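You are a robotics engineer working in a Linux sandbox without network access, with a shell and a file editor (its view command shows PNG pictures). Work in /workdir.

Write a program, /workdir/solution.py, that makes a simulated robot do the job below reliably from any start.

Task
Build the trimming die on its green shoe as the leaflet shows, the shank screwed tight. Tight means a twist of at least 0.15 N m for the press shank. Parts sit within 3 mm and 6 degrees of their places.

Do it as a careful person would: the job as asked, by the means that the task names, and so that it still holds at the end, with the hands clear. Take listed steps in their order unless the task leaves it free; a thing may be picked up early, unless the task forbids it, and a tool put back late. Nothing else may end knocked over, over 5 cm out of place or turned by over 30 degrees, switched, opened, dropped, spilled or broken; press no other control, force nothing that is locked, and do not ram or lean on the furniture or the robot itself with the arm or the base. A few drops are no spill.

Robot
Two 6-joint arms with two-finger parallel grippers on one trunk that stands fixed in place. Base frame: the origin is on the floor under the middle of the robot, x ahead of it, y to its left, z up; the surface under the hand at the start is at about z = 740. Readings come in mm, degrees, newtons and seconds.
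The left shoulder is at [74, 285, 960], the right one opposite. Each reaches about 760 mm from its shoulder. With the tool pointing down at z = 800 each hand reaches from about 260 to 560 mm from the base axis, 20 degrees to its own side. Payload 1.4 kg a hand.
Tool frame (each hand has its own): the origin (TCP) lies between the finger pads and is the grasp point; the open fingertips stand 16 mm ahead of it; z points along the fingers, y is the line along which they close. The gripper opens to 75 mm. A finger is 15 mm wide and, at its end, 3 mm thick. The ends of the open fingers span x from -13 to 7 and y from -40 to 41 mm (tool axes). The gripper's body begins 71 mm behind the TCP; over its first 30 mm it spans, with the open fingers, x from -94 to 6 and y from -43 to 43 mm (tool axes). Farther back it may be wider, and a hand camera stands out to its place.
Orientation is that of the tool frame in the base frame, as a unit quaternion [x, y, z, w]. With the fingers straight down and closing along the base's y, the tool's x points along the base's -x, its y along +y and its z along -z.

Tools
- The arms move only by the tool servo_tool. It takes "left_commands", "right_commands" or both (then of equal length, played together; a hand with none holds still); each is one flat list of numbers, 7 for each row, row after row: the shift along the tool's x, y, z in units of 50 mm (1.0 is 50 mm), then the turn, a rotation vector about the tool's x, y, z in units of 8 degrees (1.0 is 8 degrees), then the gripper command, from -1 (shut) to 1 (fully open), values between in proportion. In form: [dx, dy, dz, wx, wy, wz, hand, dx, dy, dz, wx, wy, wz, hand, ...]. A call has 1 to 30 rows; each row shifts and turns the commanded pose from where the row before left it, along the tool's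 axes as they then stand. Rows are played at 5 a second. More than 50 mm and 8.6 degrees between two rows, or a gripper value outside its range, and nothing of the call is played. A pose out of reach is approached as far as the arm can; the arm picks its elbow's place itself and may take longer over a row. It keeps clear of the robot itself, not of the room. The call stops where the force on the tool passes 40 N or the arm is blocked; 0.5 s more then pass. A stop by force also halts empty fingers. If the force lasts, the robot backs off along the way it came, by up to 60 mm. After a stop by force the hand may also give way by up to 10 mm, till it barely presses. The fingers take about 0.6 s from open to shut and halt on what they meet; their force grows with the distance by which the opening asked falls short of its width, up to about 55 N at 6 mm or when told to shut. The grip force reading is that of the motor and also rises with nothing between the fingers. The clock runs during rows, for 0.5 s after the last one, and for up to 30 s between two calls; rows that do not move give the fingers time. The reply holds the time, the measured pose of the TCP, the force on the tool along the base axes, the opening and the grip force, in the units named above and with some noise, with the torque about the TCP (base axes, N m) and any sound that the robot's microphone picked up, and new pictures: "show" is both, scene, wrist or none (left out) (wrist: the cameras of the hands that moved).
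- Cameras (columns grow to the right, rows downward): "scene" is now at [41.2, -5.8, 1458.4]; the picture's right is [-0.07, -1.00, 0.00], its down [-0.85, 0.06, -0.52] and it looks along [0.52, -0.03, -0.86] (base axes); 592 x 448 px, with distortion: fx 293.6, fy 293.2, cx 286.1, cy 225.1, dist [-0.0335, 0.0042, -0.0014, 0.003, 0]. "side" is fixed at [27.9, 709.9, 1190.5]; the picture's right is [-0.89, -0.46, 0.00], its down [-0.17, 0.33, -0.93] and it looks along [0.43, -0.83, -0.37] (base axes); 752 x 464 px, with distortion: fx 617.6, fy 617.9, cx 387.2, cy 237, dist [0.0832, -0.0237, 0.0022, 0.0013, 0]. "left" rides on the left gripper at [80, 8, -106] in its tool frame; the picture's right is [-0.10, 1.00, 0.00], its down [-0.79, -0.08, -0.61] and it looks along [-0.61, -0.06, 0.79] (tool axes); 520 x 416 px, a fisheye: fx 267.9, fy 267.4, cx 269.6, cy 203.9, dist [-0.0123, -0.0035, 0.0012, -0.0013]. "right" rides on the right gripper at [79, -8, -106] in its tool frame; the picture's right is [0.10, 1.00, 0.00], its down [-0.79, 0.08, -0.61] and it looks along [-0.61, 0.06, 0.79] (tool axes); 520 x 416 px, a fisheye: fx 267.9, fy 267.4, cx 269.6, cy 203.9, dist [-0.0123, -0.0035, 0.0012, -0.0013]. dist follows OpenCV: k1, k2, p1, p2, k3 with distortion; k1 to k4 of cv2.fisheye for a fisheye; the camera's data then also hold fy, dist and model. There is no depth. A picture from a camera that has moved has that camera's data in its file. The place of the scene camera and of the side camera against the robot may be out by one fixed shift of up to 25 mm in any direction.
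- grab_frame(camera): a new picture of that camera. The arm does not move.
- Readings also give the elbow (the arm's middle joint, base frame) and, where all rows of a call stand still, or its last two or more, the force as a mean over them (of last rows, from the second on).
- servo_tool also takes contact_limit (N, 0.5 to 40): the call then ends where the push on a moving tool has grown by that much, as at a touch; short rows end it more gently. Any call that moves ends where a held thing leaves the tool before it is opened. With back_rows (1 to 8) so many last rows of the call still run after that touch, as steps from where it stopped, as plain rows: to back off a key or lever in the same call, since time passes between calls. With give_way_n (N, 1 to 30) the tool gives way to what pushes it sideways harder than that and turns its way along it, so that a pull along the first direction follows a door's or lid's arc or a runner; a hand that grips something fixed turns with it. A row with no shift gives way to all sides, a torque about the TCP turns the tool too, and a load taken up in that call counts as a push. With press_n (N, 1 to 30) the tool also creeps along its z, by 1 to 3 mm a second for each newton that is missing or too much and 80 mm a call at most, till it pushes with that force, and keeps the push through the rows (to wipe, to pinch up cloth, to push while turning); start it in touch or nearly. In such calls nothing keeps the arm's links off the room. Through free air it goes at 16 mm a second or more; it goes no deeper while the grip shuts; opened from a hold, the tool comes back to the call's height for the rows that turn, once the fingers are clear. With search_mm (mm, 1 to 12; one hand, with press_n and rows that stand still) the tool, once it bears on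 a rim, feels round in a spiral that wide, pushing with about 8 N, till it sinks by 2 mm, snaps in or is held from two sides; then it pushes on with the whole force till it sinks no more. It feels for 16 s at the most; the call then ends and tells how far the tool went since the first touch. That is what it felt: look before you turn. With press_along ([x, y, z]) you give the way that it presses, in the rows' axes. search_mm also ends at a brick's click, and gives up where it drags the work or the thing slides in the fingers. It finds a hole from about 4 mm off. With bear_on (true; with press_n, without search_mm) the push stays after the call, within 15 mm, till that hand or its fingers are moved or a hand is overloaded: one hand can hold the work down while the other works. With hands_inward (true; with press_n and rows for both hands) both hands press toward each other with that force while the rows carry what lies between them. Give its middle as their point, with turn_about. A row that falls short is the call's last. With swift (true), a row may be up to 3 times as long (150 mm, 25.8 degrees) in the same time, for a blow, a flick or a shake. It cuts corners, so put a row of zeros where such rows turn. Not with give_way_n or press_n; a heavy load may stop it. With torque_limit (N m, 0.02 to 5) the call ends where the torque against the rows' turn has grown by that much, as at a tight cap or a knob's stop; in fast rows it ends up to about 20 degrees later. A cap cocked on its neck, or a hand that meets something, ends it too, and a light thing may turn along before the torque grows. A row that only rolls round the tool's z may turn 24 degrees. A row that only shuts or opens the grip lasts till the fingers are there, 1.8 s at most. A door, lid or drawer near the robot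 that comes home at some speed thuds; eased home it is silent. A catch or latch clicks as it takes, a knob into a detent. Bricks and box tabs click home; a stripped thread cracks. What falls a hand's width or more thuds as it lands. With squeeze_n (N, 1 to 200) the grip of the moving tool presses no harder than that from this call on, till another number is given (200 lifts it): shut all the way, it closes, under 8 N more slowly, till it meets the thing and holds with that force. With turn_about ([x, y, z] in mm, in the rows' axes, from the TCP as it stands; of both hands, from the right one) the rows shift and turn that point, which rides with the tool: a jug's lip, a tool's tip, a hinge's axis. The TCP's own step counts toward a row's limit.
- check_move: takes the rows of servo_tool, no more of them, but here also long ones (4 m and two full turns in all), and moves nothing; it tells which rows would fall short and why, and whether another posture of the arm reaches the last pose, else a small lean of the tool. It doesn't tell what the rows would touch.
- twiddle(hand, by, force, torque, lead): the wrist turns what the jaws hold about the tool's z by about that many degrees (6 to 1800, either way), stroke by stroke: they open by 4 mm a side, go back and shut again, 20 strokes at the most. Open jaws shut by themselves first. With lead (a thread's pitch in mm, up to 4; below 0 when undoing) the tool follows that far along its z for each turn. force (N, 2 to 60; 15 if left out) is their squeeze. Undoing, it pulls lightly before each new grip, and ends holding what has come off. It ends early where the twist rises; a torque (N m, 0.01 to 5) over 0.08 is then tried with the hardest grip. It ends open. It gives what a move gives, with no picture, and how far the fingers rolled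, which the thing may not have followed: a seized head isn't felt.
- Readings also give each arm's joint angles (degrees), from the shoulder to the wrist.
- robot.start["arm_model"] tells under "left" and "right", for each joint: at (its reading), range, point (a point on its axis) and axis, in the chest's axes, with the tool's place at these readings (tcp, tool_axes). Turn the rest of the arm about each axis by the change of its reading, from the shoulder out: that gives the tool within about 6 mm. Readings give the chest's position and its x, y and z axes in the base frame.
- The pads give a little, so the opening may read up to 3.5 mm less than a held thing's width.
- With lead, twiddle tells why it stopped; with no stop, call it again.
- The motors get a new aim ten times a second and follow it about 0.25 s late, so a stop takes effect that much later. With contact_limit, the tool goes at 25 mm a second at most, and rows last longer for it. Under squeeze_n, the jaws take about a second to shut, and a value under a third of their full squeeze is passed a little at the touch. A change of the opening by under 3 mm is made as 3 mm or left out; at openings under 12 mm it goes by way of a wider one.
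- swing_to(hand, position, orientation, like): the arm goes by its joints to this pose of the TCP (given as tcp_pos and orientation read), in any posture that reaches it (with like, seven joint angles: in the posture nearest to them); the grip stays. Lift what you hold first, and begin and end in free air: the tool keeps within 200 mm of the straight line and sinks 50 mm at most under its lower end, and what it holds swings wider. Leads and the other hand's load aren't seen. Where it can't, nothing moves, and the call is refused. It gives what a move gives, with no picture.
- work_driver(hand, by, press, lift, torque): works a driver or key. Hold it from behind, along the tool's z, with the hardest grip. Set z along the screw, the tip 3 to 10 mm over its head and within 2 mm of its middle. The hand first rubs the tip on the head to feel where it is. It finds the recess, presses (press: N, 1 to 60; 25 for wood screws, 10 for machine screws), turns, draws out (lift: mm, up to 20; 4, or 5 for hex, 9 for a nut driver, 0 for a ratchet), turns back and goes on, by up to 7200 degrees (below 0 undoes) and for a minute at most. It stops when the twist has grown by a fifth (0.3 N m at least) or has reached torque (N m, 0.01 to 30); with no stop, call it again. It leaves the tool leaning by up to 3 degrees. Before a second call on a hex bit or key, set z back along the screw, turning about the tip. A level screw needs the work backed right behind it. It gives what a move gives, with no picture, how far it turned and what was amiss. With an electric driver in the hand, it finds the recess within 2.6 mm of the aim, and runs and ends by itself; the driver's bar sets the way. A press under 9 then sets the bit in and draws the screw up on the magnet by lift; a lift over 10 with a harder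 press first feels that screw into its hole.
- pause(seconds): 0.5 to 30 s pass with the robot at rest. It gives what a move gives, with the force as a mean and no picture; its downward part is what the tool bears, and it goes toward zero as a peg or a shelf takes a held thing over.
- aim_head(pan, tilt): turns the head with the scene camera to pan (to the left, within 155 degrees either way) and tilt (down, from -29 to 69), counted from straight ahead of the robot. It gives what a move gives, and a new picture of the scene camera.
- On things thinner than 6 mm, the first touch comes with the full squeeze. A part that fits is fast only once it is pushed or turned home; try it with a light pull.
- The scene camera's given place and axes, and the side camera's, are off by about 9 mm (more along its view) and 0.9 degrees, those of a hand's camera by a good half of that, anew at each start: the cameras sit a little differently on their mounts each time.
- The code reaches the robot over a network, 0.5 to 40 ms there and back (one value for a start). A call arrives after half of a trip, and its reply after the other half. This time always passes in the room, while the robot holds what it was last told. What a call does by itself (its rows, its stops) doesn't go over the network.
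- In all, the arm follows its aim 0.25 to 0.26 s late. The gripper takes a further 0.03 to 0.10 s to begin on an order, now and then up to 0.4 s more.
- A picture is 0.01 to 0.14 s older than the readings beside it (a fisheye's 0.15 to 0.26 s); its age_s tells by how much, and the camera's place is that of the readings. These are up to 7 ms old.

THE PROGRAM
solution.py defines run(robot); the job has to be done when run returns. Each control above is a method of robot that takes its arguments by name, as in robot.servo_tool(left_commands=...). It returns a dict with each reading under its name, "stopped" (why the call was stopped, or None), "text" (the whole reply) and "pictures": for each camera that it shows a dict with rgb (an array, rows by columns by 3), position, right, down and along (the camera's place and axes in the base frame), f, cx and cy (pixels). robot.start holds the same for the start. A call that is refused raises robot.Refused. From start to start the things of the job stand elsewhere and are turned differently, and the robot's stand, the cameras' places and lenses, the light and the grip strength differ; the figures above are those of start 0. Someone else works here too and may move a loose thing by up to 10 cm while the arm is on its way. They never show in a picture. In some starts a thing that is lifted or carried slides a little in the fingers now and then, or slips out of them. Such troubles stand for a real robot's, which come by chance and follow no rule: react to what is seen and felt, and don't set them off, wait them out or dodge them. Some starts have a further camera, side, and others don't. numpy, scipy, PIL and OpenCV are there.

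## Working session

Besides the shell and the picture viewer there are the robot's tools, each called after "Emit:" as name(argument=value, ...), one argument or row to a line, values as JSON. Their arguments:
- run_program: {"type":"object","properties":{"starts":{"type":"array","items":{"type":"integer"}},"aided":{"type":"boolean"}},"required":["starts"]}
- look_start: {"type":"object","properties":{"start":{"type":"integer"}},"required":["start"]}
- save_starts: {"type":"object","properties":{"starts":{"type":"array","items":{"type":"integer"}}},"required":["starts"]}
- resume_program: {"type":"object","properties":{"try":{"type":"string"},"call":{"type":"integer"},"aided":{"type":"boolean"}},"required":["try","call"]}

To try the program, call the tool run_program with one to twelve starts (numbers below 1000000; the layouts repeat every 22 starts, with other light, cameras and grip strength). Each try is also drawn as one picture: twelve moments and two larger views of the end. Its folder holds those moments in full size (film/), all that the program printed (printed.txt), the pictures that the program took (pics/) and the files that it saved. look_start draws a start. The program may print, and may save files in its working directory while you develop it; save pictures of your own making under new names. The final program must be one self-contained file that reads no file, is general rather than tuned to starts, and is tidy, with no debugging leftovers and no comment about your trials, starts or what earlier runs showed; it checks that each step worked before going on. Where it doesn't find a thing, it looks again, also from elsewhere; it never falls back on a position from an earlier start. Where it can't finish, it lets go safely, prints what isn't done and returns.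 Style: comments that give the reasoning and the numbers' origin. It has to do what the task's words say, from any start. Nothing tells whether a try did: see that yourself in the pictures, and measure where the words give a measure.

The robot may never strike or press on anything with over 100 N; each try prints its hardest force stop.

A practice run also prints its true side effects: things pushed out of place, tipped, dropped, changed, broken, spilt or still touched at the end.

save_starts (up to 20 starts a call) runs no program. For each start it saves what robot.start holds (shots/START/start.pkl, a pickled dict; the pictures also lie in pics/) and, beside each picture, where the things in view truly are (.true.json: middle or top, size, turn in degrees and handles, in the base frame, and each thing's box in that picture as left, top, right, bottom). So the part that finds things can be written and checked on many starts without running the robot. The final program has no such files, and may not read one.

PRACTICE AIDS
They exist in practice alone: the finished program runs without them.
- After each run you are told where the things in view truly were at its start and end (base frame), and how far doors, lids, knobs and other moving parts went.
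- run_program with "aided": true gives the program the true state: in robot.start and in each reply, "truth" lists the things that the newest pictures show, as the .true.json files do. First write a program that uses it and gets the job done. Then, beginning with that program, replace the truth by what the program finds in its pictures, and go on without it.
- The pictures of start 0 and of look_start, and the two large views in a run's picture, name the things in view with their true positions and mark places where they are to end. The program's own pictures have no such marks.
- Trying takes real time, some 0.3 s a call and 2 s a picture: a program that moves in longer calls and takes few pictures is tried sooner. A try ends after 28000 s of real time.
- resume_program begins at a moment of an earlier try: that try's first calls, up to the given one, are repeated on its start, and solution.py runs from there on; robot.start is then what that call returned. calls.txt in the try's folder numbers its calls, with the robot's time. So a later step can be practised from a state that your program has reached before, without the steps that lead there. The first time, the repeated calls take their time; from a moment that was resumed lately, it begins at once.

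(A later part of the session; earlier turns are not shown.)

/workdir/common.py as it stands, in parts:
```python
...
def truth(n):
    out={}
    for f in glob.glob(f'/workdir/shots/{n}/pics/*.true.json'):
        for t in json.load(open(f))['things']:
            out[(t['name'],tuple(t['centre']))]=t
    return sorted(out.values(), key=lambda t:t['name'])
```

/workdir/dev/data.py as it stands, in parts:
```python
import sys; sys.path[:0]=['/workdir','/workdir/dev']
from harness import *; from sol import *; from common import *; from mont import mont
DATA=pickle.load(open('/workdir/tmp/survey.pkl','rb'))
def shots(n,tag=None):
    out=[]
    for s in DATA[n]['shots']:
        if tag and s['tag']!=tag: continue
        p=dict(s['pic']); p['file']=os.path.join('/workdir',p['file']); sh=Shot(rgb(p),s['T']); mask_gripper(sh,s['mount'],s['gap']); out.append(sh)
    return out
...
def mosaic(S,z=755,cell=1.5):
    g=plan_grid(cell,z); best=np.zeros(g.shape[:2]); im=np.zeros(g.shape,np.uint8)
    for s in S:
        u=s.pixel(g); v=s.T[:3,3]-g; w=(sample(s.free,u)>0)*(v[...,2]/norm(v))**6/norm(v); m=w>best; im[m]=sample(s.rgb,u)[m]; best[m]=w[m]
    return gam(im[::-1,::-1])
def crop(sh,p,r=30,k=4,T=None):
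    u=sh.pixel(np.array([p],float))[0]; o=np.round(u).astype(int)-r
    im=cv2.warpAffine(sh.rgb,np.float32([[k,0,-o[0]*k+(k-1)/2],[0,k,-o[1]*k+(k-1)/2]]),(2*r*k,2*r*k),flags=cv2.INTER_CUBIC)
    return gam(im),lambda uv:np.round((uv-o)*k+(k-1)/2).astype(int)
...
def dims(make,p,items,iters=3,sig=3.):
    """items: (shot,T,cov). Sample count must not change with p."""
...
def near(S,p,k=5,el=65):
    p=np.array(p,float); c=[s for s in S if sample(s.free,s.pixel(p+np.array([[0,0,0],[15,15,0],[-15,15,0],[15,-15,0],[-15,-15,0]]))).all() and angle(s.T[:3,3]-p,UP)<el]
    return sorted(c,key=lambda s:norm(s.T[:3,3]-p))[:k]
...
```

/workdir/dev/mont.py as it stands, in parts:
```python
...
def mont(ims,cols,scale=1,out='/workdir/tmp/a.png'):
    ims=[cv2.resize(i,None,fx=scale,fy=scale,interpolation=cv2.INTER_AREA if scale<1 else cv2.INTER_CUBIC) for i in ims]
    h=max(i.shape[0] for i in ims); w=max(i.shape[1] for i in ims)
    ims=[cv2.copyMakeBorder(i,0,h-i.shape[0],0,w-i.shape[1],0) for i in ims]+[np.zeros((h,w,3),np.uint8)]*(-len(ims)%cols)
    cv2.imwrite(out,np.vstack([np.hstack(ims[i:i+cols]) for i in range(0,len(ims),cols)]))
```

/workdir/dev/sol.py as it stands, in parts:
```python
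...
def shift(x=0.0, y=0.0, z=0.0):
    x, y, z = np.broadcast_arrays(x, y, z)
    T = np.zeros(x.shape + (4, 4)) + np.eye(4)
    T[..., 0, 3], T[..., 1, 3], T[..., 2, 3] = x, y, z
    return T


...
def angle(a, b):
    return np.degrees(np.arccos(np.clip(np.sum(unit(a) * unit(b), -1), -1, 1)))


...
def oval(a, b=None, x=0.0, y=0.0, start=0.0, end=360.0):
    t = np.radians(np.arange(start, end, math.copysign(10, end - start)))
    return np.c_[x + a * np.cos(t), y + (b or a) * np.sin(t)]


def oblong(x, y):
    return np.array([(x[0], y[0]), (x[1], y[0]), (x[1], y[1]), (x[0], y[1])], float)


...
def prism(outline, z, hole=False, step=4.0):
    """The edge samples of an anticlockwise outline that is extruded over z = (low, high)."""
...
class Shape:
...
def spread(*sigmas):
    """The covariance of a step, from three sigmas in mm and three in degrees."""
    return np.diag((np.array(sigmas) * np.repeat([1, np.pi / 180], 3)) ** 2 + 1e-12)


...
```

View /workdir/tmp/a.png

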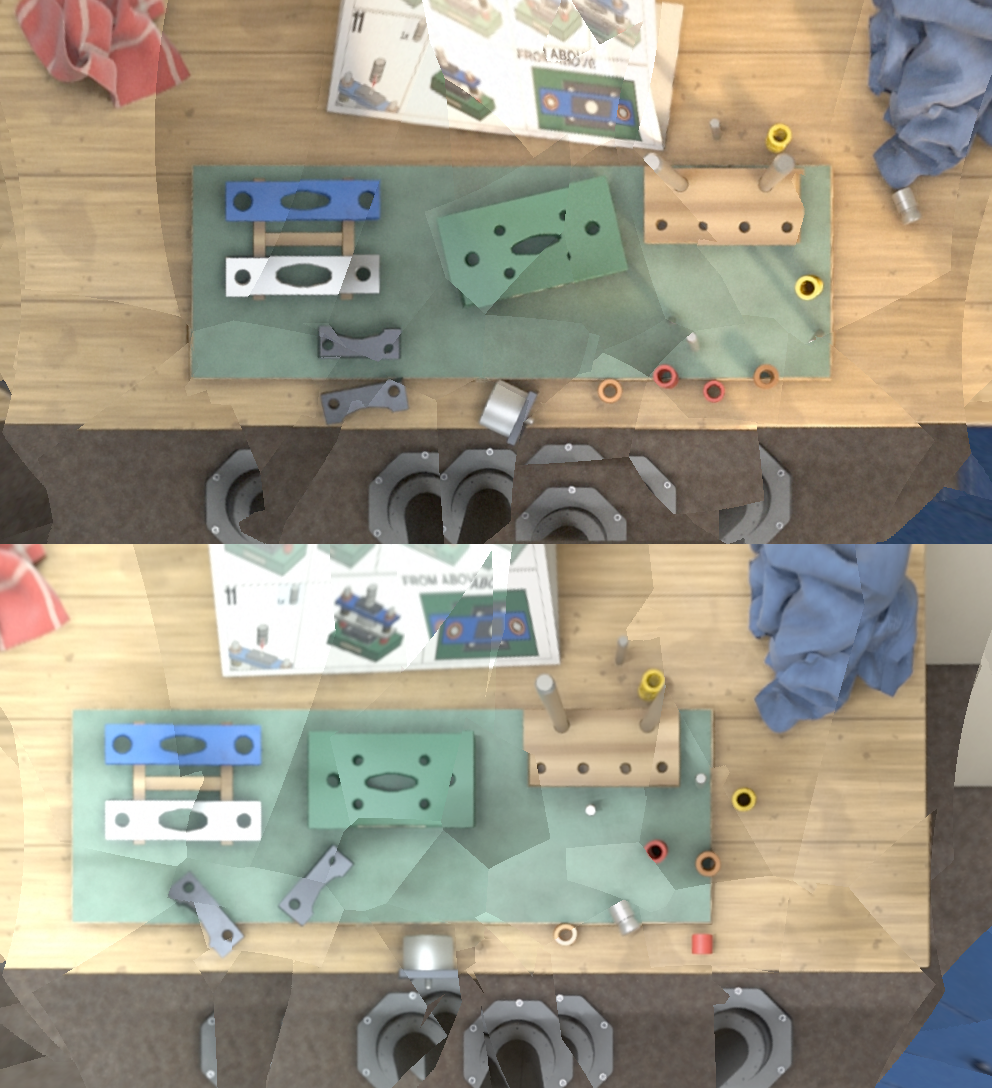

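```bash
cd /workdir && cat > tmp/m1.py <<'E'
import sys; sys.path[:0]=['/workdir/dev']
from data import *
def m(n):
    im=mosaic(shots(n),cell=1.5); cv2.putText(im,str(n),(5,25),0,.9,(0,0,255),2); return im[:400]
mont([m(int(n)) for n in sys.argv[2:]],2,out=sys.argv[1])
E
python3 tmp/m1.py tmp/a.png 1 2 3 4 6 7; python3 tmp/m1.py tmp/b.png 8 9 10 11 12 13;
```

```text
(no output)
```

View /workdir/tmp/a.png

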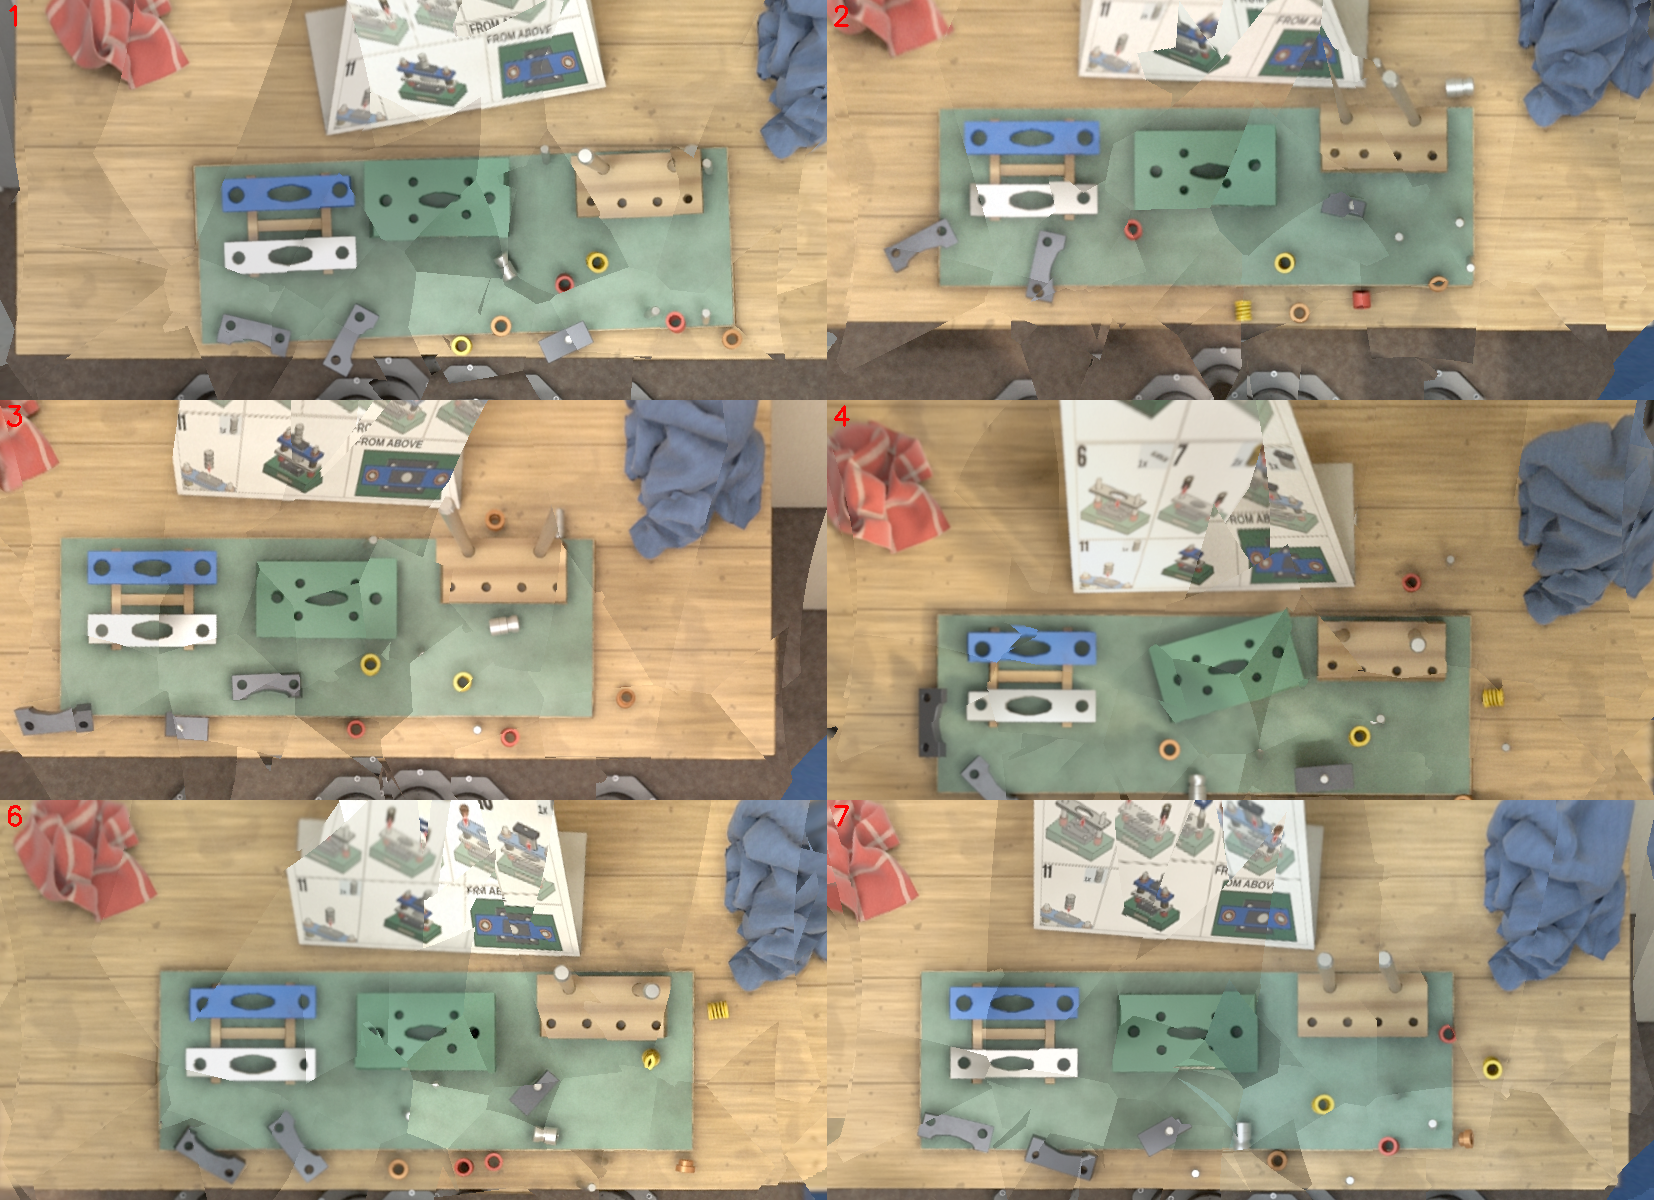

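View /workdir/tmp/b.png

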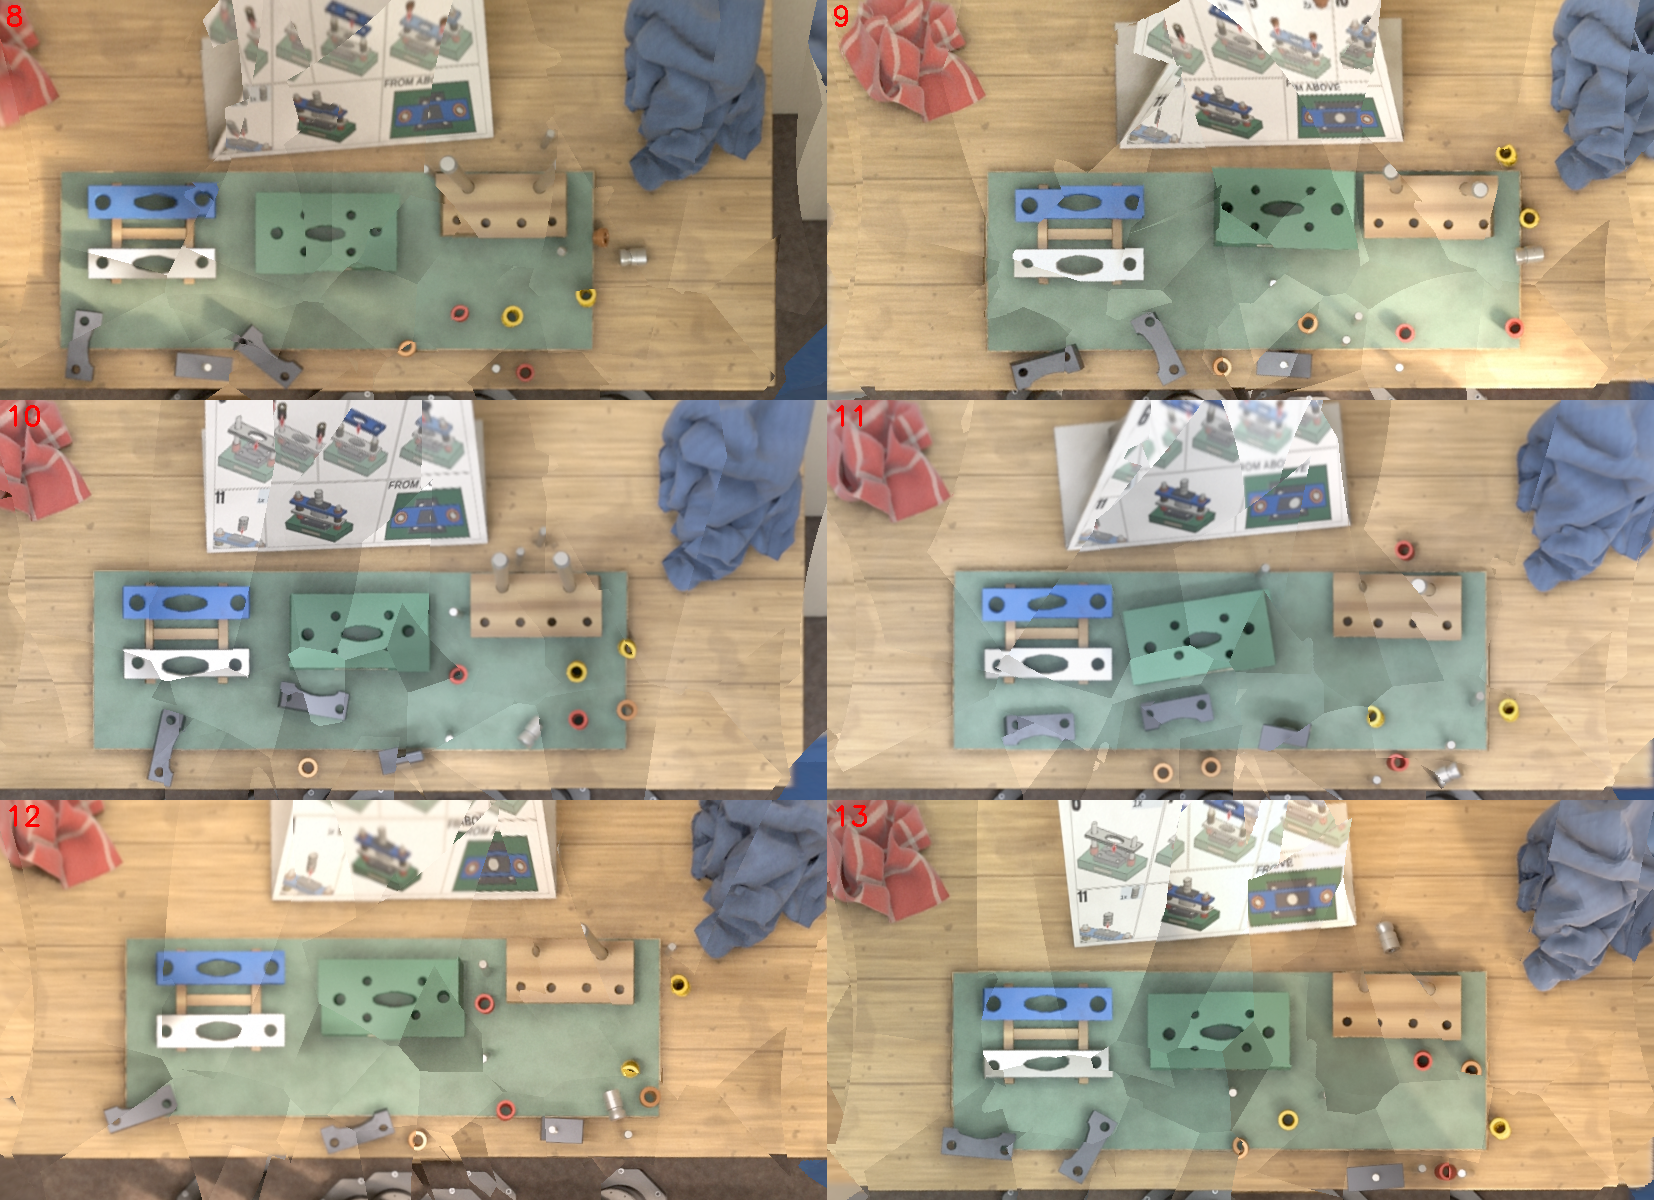

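```bash
cd /workdir && python3 tmp/m1.py tmp/a.png 14 15 16 17 18 19 20 21
```

```text
(no output)
```

View /workdir/tmp/a.png

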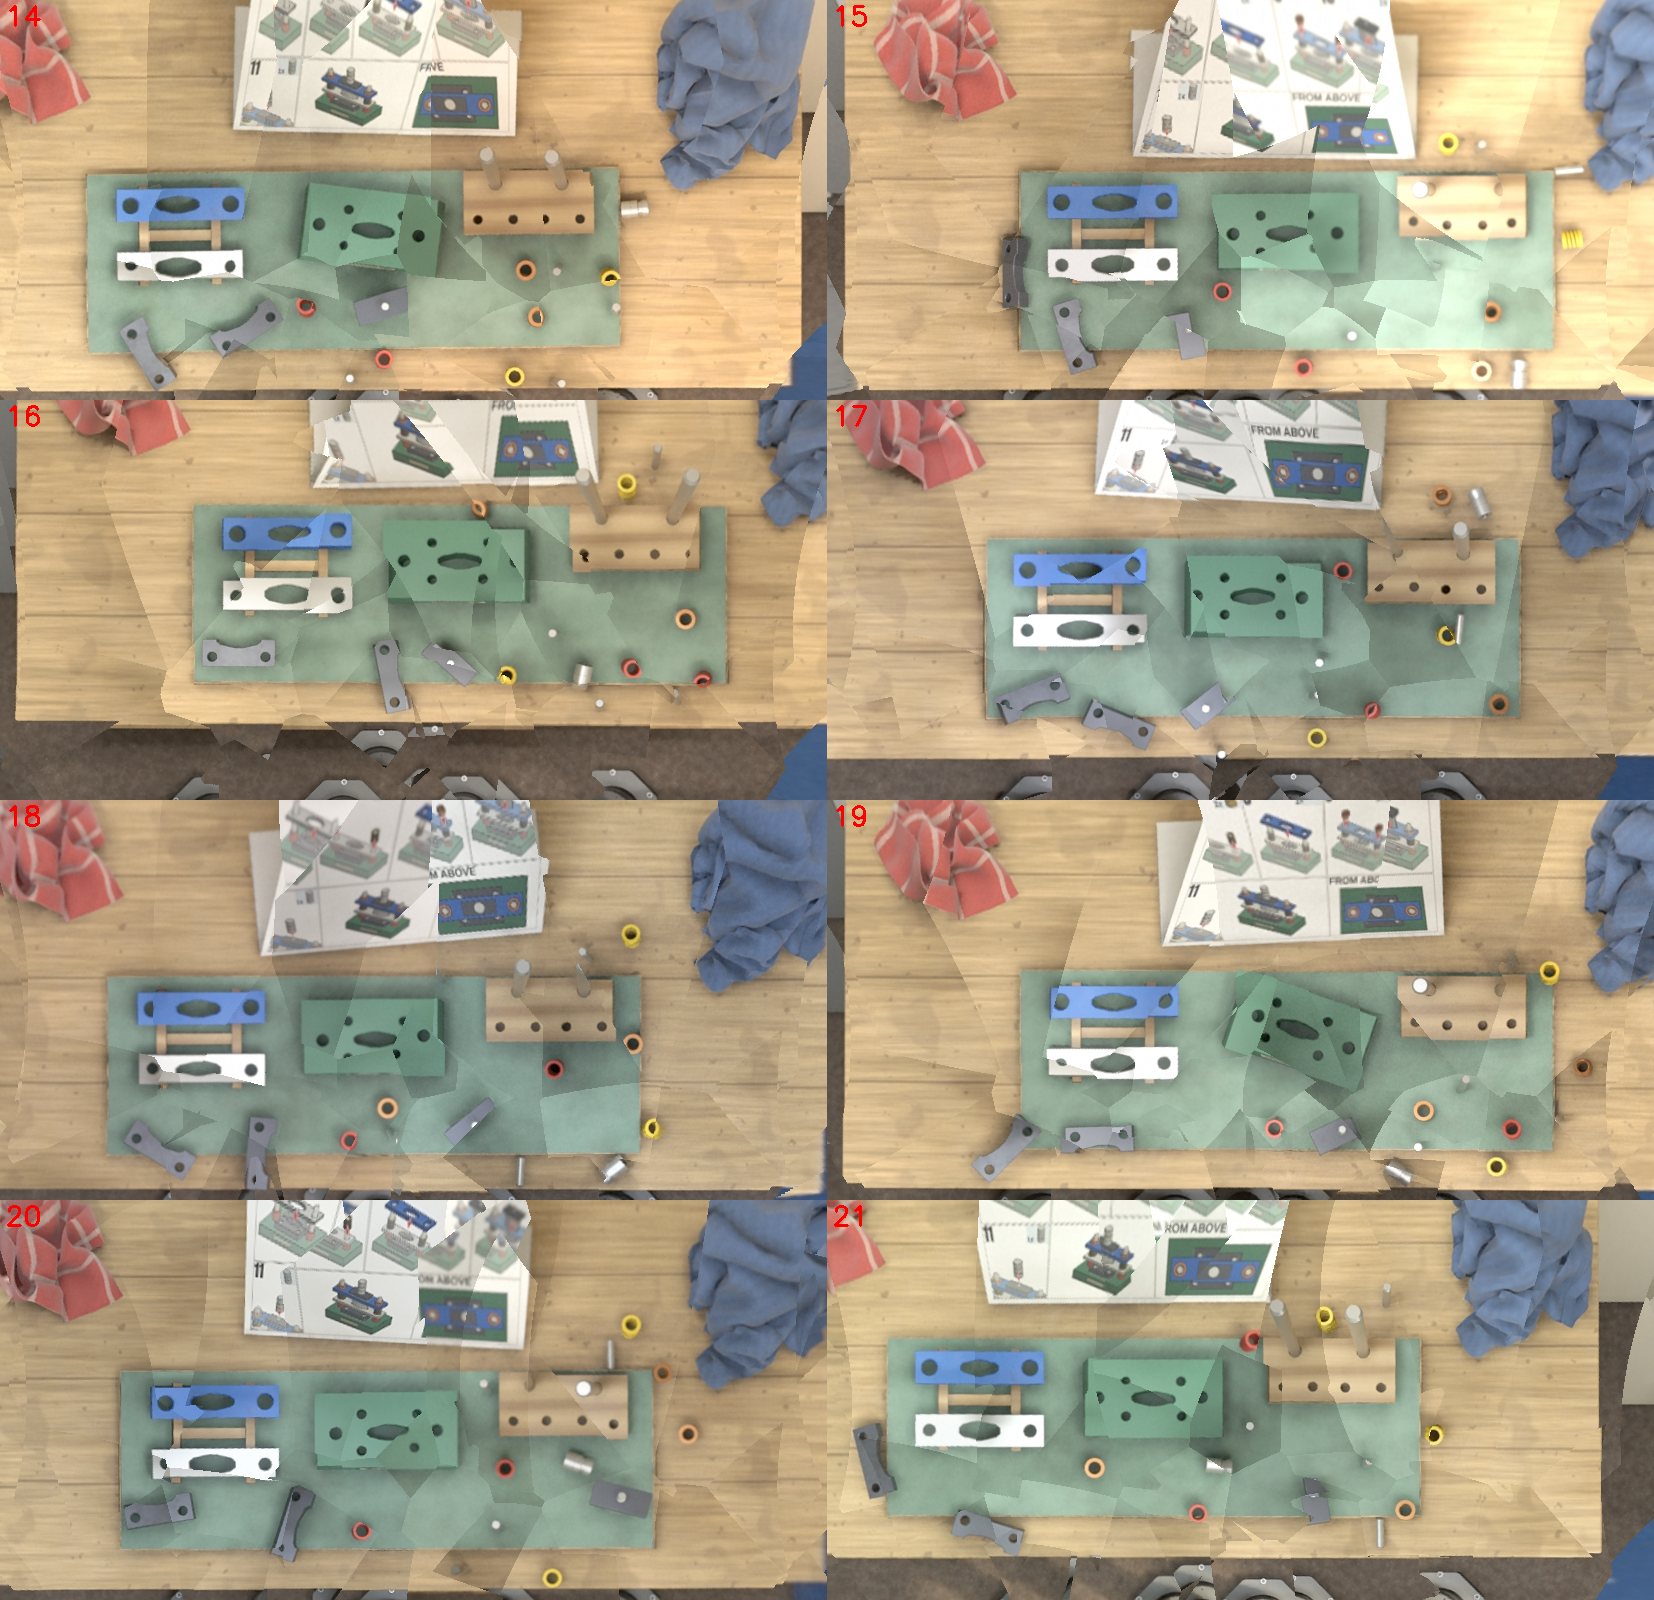

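```bash
cd /workdir && cat >> dev/data.py <<'E'
_P={1:(567,340,505,266),2:(518,206,633,87),3:(186,327,504,225),4:(497,378,369,385),6:(535,290,545,335),7:(338,334,416,335),8:(203,366,633,256),9:(457,364,703,255),10:(402,360,530,330),11:(457,335,620,372),12:(560,330,614,303),13:(548,376,561,135),14:(382,305,635,208),15:(361,335,692,372),16:(450,263,583,275),17:(377,306,653,102),18:(470,322,615,369),19:(508,335,571,372),20:(620,300,578,262),21:(488,300,391,265)}
PUNCH_AT={n:(829.5-1.5*p[1],619-1.5*p[0]) for n,p in _P.items()}; SHANK_AT={n:(829.5-1.5*p[3],619-1.5*p[2]) for n,p in _P.items()}
PUNCH_AT.update({0:(320,-12),5:(312,84)}); SHANK_AT.update({0:(574,-512),5:(364,-162)})
E
cat > tmp/m2.py <<'E'
import sys; sys.path[:0]=['/workdir/dev']
from data import *
ims=[]
for n in (0,5,14,16):
    S=shots(n); p=(*PUNCH_AT[n],770); c=near(S,p,20); c=c[:2]+sorted(c[2:8],key=lambda s:-angle(s.T[:3,3]-p,UP))[:2]
    ims+=[crop(s,p,50,4)[0] for s in c]
mont(ims,4)
E
python3 tmp/m2.py
```

```text
(no output)
```

View /workdir/tmp/a.png

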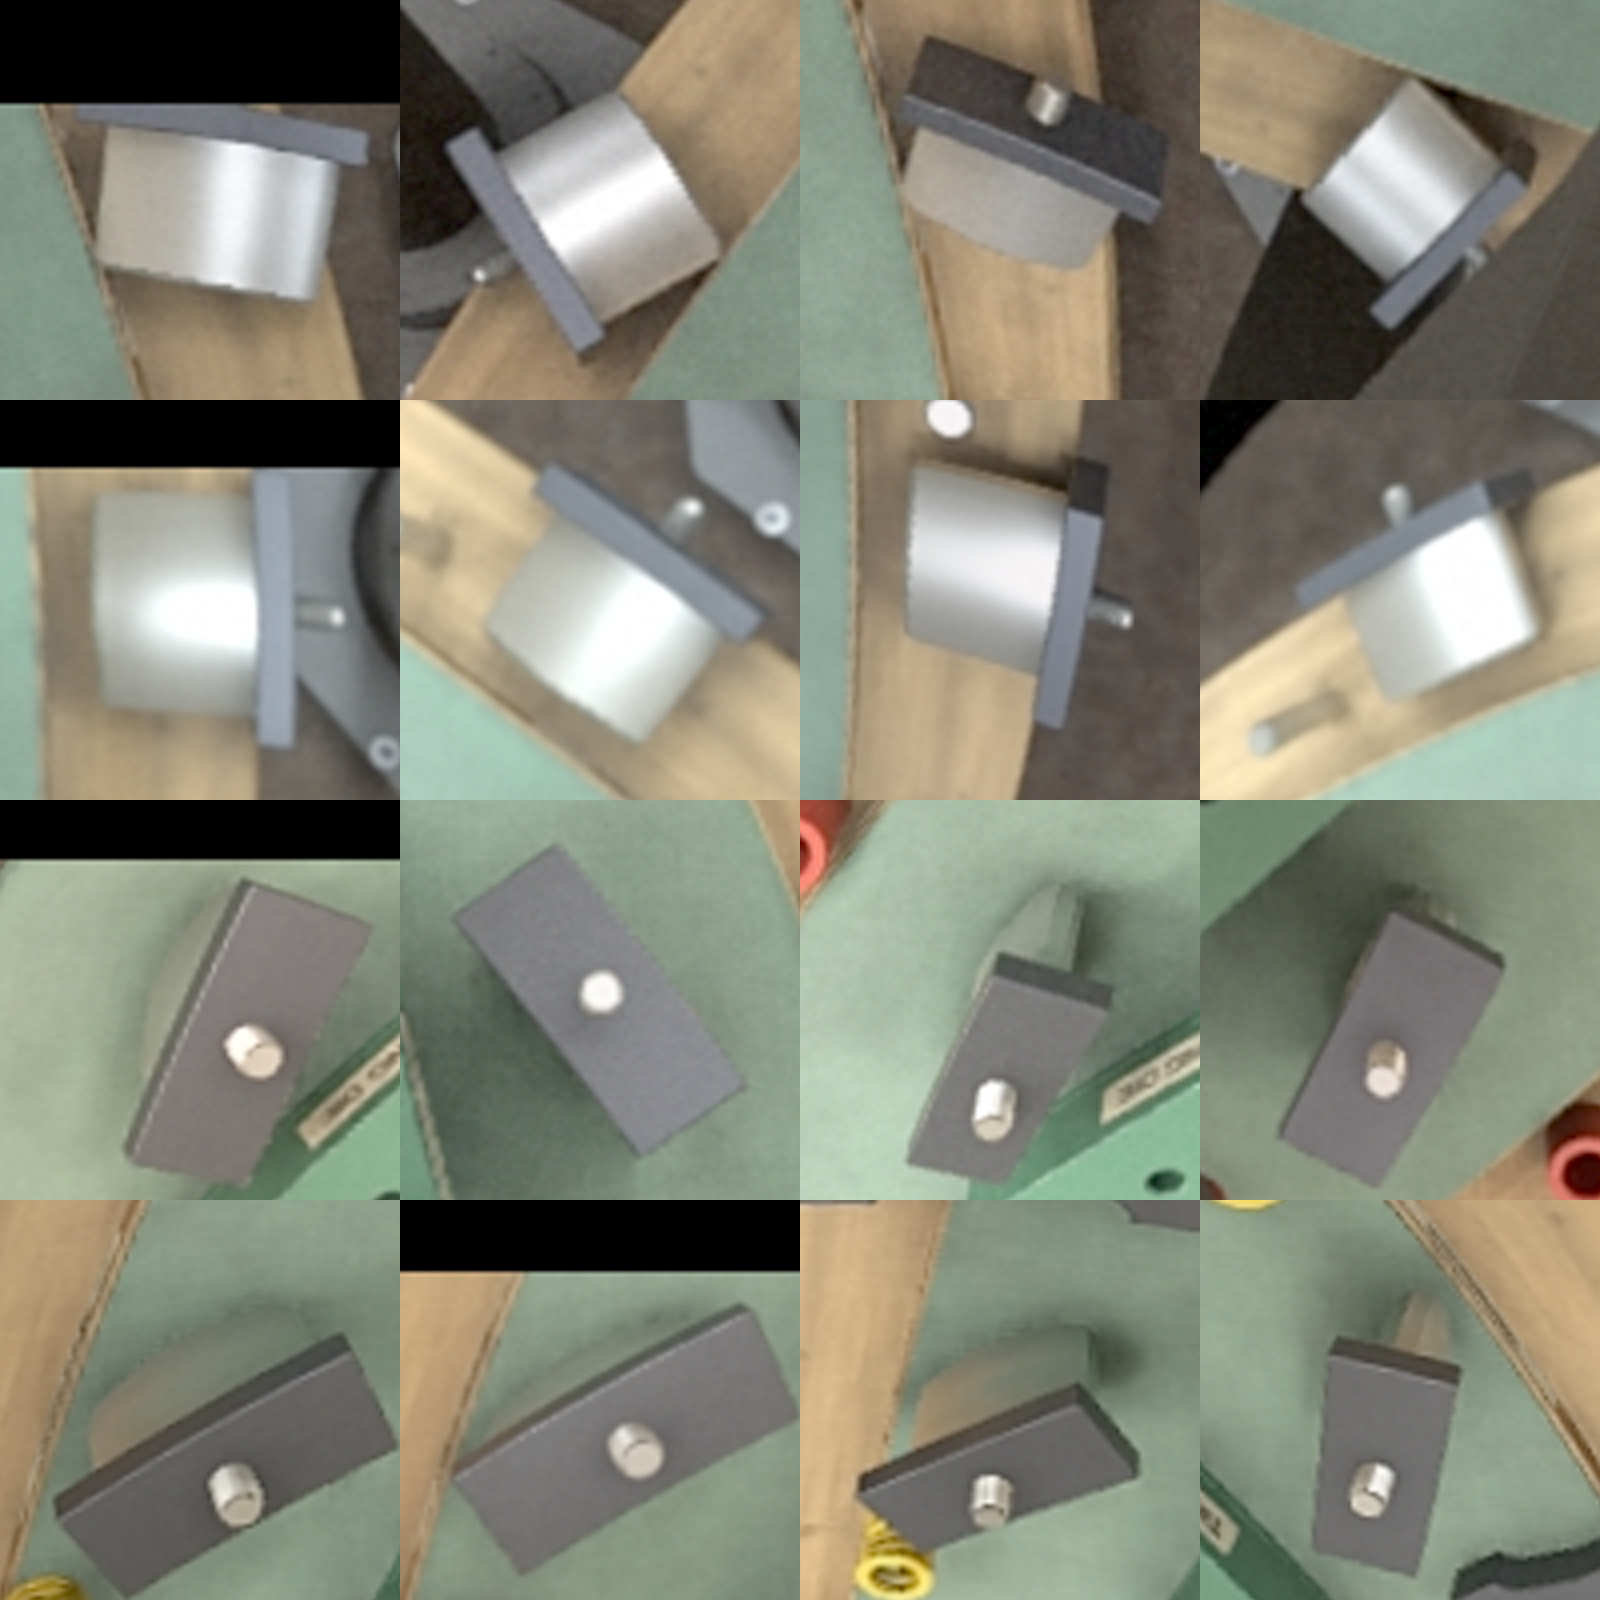

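```bash
cd /workdir && cat > tmp/d2.py <<'E'
import sys; sys.path[:0]=['/workdir/dev']
from data import *
def P(o,z,hole=False,n=None,step=4.): return prism(o,z,hole,step)
def plate(t):
    def mk(p):
        L,W,a,b,r,d=p
        return Shape([prism(oblong((-L,L),(-W,W)),(-t,0),step=2*(2*L+2*W)/70),prism(oval(a,b),(-t,0),True,step=(a+b)/10),prism(oval(r,x=d),(-t,0),True,step=r/3),prism(oval(r,x=-d),(-t,0),True,step=r/3)],[box((-L,L),(-W,W),(-t,0))])
    return mk
def shoe(p):
    a,b,dx,dy,d,r1,r2=p
    return Shape([prism(oblong((-104.95, 104.95), (-54.9, 54.9)), (-31, 0), step=7),prism(oval(a,b),(-31,0),True,step=(a+b)/10),*[prism(oval(r1,x=i*dx,y=j*dy),(-31,0),True,9) for i in(-1,1) for j in(-1,1)],*[prism(oval(r2,x=i*d),(-31,0),True,9) for i in(-1,1)]],[box((-105, 105), (-55, 55), (-32, 0))])
for n in range(22):
    S=shots(n); T=DATA[n]['shoe']
    r0=dims(shoe,[30.3,10.5,38,25,76,6,8],[(s,T,spread(1,1,1,.3,.3,.3)) for s in near(S,T[:3,3],5)],4)
    t=[t for t in truth(n) if t['name'].startswith('stripper')][0]; T=shift(*t['centre'][:2],768)@rz(t['yaw']%180)
    r1=dims(plate(8),[96,23,33.5,13.5,9.3,76],[(s,T,spread(2,2,.5,.3,.3,1)) for s in near(S,T[:3,3],4)],4)
    T=T@shift(0,-90,2)
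    r2=dims(plate(10),[96,23,32,12.2,11.7,76],[(s,T,spread(3,3,.5,.3,.3,1)) for s in near(S,T[:3,3],4)],4)
    f=lambda r:' '.join('%.1f'%v for v in r[0])
    print(n,f(r0),'|',f(r1),'|',f(r2))
E
python3 tmp/d2.py
```

```text
0 30.4 10.6 38.0 24.9 76.0 6.2 8.2 | 96.0 23.0 33.6 13.6 9.1 76.4 | 96.2 22.8 32.0 12.1 11.6 75.9
1 30.4 10.8 38.0 25.0 76.0 6.2 8.3 | 96.0 22.9 33.9 13.9 9.2 76.2 | 95.9 22.8 32.2 12.1 11.6 76.0
2 30.3 10.4 38.0 25.0 75.9 5.9 7.8 | 96.2 23.3 33.3 13.4 8.5 76.3 | 96.3 23.0 31.8 11.9 11.4 76.4
3 30.5 10.9 38.0 25.1 76.1 6.3 8.3 | 95.9 22.9 33.6 13.5 8.9 76.2 | 96.1 22.9 32.5 12.2 11.8 76.3
4 30.2 10.5 37.9 25.0 75.9 6.0 8.1 | 96.3 23.0 33.5 13.8 8.9 76.5 | 96.1 23.0 31.6 11.8 11.2 76.2
5 30.5 10.8 38.0 25.1 76.1 6.2 8.2 | 96.4 23.3 33.7 13.3 8.7 76.2 | 96.6 23.0 31.7 12.1 11.3 76.4
6 30.4 10.7 38.1 25.0 76.0 6.1 8.1 | 96.2 23.1 33.6 13.7 8.8 76.1 | 96.1 22.9 31.6 12.2 11.5 76.1
7 30.5 10.7 38.1 25.1 76.0 6.3 8.3 | 95.8 22.8 33.6 13.8 9.4 76.0 | 96.0 22.8 31.8 12.2 11.6 76.1
8 30.4 11.0 38.1 24.9 76.0 6.1 8.1 | 96.3 22.9 33.6 13.7 9.1 76.5 | 96.6 23.0 31.8 12.2 11.4 76.2
9 30.7 10.8 37.9 25.0 76.1 6.2 8.3 | 95.8 22.8 33.9 13.8 9.5 76.2 | 96.1 22.8 32.4 12.3 11.7 76.1
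10 30.4 10.8 38.0 25.1 76.1 6.3 8.3 | 96.2 22.9 33.8 13.8 9.3 76.5 | 96.3 22.9 32.1 12.3 11.7 76.5
11 30.5 10.5 38.0 25.1 76.1 6.1 8.1 | 96.2 23.1 33.5 13.6 9.0 76.2 | 96.0 22.9 32.0 12.2 11.5 76.2
12 30.1 10.7 38.0 25.1 76.0 5.9 8.1 | 96.5 23.3 33.9 13.9 8.9 76.4 | 96.7 23.1 31.9 12.5 11.7 76.4
13 30.6 10.9 38.0 25.0 76.1 6.3 8.4 | 96.1 23.0 33.8 13.8 9.3 76.1 | 96.2 22.8 31.9 12.6 11.8 76.1
14 30.4 10.8 38.0 25.0 76.1 6.3 8.3 | 96.0 23.0 33.3 14.1 9.2 76.3 | 96.0 22.9 31.9 12.3 11.7 76.2
15 30.5 10.8 38.0 25.1 76.1 6.1 8.1 | 95.9 22.8 34.0 14.0 9.2 75.9 | 95.9 22.7 31.9 12.2 11.7 76.0
16 30.5 10.6 38.0 25.0 76.0 6.2 8.2 | 95.9 22.8 33.8 13.6 9.1 76.0 | 96.0 22.8 32.1 12.2 11.7 75.9
17 30.6 10.7 38.0 25.0 76.1 6.3 8.2 | 96.2 23.0 33.8 13.9 9.1 76.2 | 96.0 22.8 31.9 12.4 11.6 76.1
18 30.3 10.6 38.1 25.1 76.0 6.2 8.1 | 96.1 23.1 33.6 13.9 9.0 76.2 | 96.3 23.0 31.7 12.0 11.4 76.2
19 30.7 10.7 38.0 25.0 76.0 6.2 8.3 | 96.1 22.9 34.2 14.1 9.4 76.3 | 96.1 22.8 32.6 12.5 11.9 76.0
20 30.4 10.9 38.0 25.0 76.0 6.3 8.3 | 96.0 22.8 34.0 13.8 9.3 76.2 | 96.3 22.8 31.9 11.9 11.5 76.1
21 30.6 10.8 38.0 25.0 76.0 6.3 8.3 | 95.8 23.2 33.5 13.1 8.7 76.0 | 95.9 22.9 31.8 12.1 11.7 76.2
```

```bash
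cd /workdir && cat > tmp/m2.py <<'E'
import sys; sys.path[:0]=['/workdir/dev']
from data import *
ims=[]
def add(n,p,k=3,r=24,z=5):
    global ims
    S=shots(n); c=near(S,p,20); c=(c[:1]+sorted(c[1:6],key=lambda s:-angle(s.T[:3,3]-p,UP)))[:k]
    ims+=[crop(s,p,r,z)[0] for s in c]
for n in (3,16,7,21): add(n,(*SHANK_AT[n],764))
for n,name,f in ((6,'guide bush',lambda t:t['tilt']>50),(7,'guide bush',lambda t:t['tilt']>50),(3,'guide bush',lambda t:t['tilt']>150),(18,'guide bush',lambda t:t['centre'][1]>-50),(2,'die spring',lambda t:t['tilt']>50),(2,'stop collar',lambda t:t['tilt']>50)):
    t=[t for t in truth(n) if t['name']==name and f(t)][0]; print(t); add(n,t['centre'])
mont(ims,6)
E
python3 tmp/m2.py
```

```text
{'name': 'guide bush', 'centre': [283.0, -408.0, 755.0], 'size': [29.0, 29.0, 18.0], 'yaw': 83.0, 'tilt': 90, 'foot_top_z': [734.0, 775.0], 'box': [24, 160, 38, 175]}
{'name': 'guide bush', 'centre': [321.0, -338.0, 753.0], 'size': [29.0, 29.0, 18.0], 'yaw': -4.0, 'tilt': 65, 'foot_top_z': [733.0, 773.0], 'box': [19, 144, 34, 162]}
{'name': 'guide bush', 'centre': [386.0, -320.0, 749.0], 'size': [29.0, 29.0, 18.0], 'yaw': -58.0, 'tilt': 180, 'foot_top_z': [740.0, 758.0], 'box': [31, 206, 41, 219]}
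{'name': 'guide bush', 'centre': [369.0, 40.0, 761.0], 'size': [29.0, 29.0, 18.0], 'yaw': 100.0, 'tilt': 0, 'foot_top_z': [752.0, 770.0], 'box': [224, 165, 245, 186]}
{'name': 'die spring', 'centre': [365.0, -6.0, 753.0], 'size': [27.0, 27.0, 28.0], 'yaw': 93.0, 'tilt': 90, 'foot_top_z': [734.0, 772.0], 'box': [158, 120, 184, 148]}
{'name': 'stop collar', 'centre': [383.0, -182.0, 753.0], 'size': [26.0, 26.0, 24.0], 'yaw': -87.0, 'tilt': 90, 'foot_top_z': [737.0, 768.0], 'box': [72, 147, 93, 169]}
```

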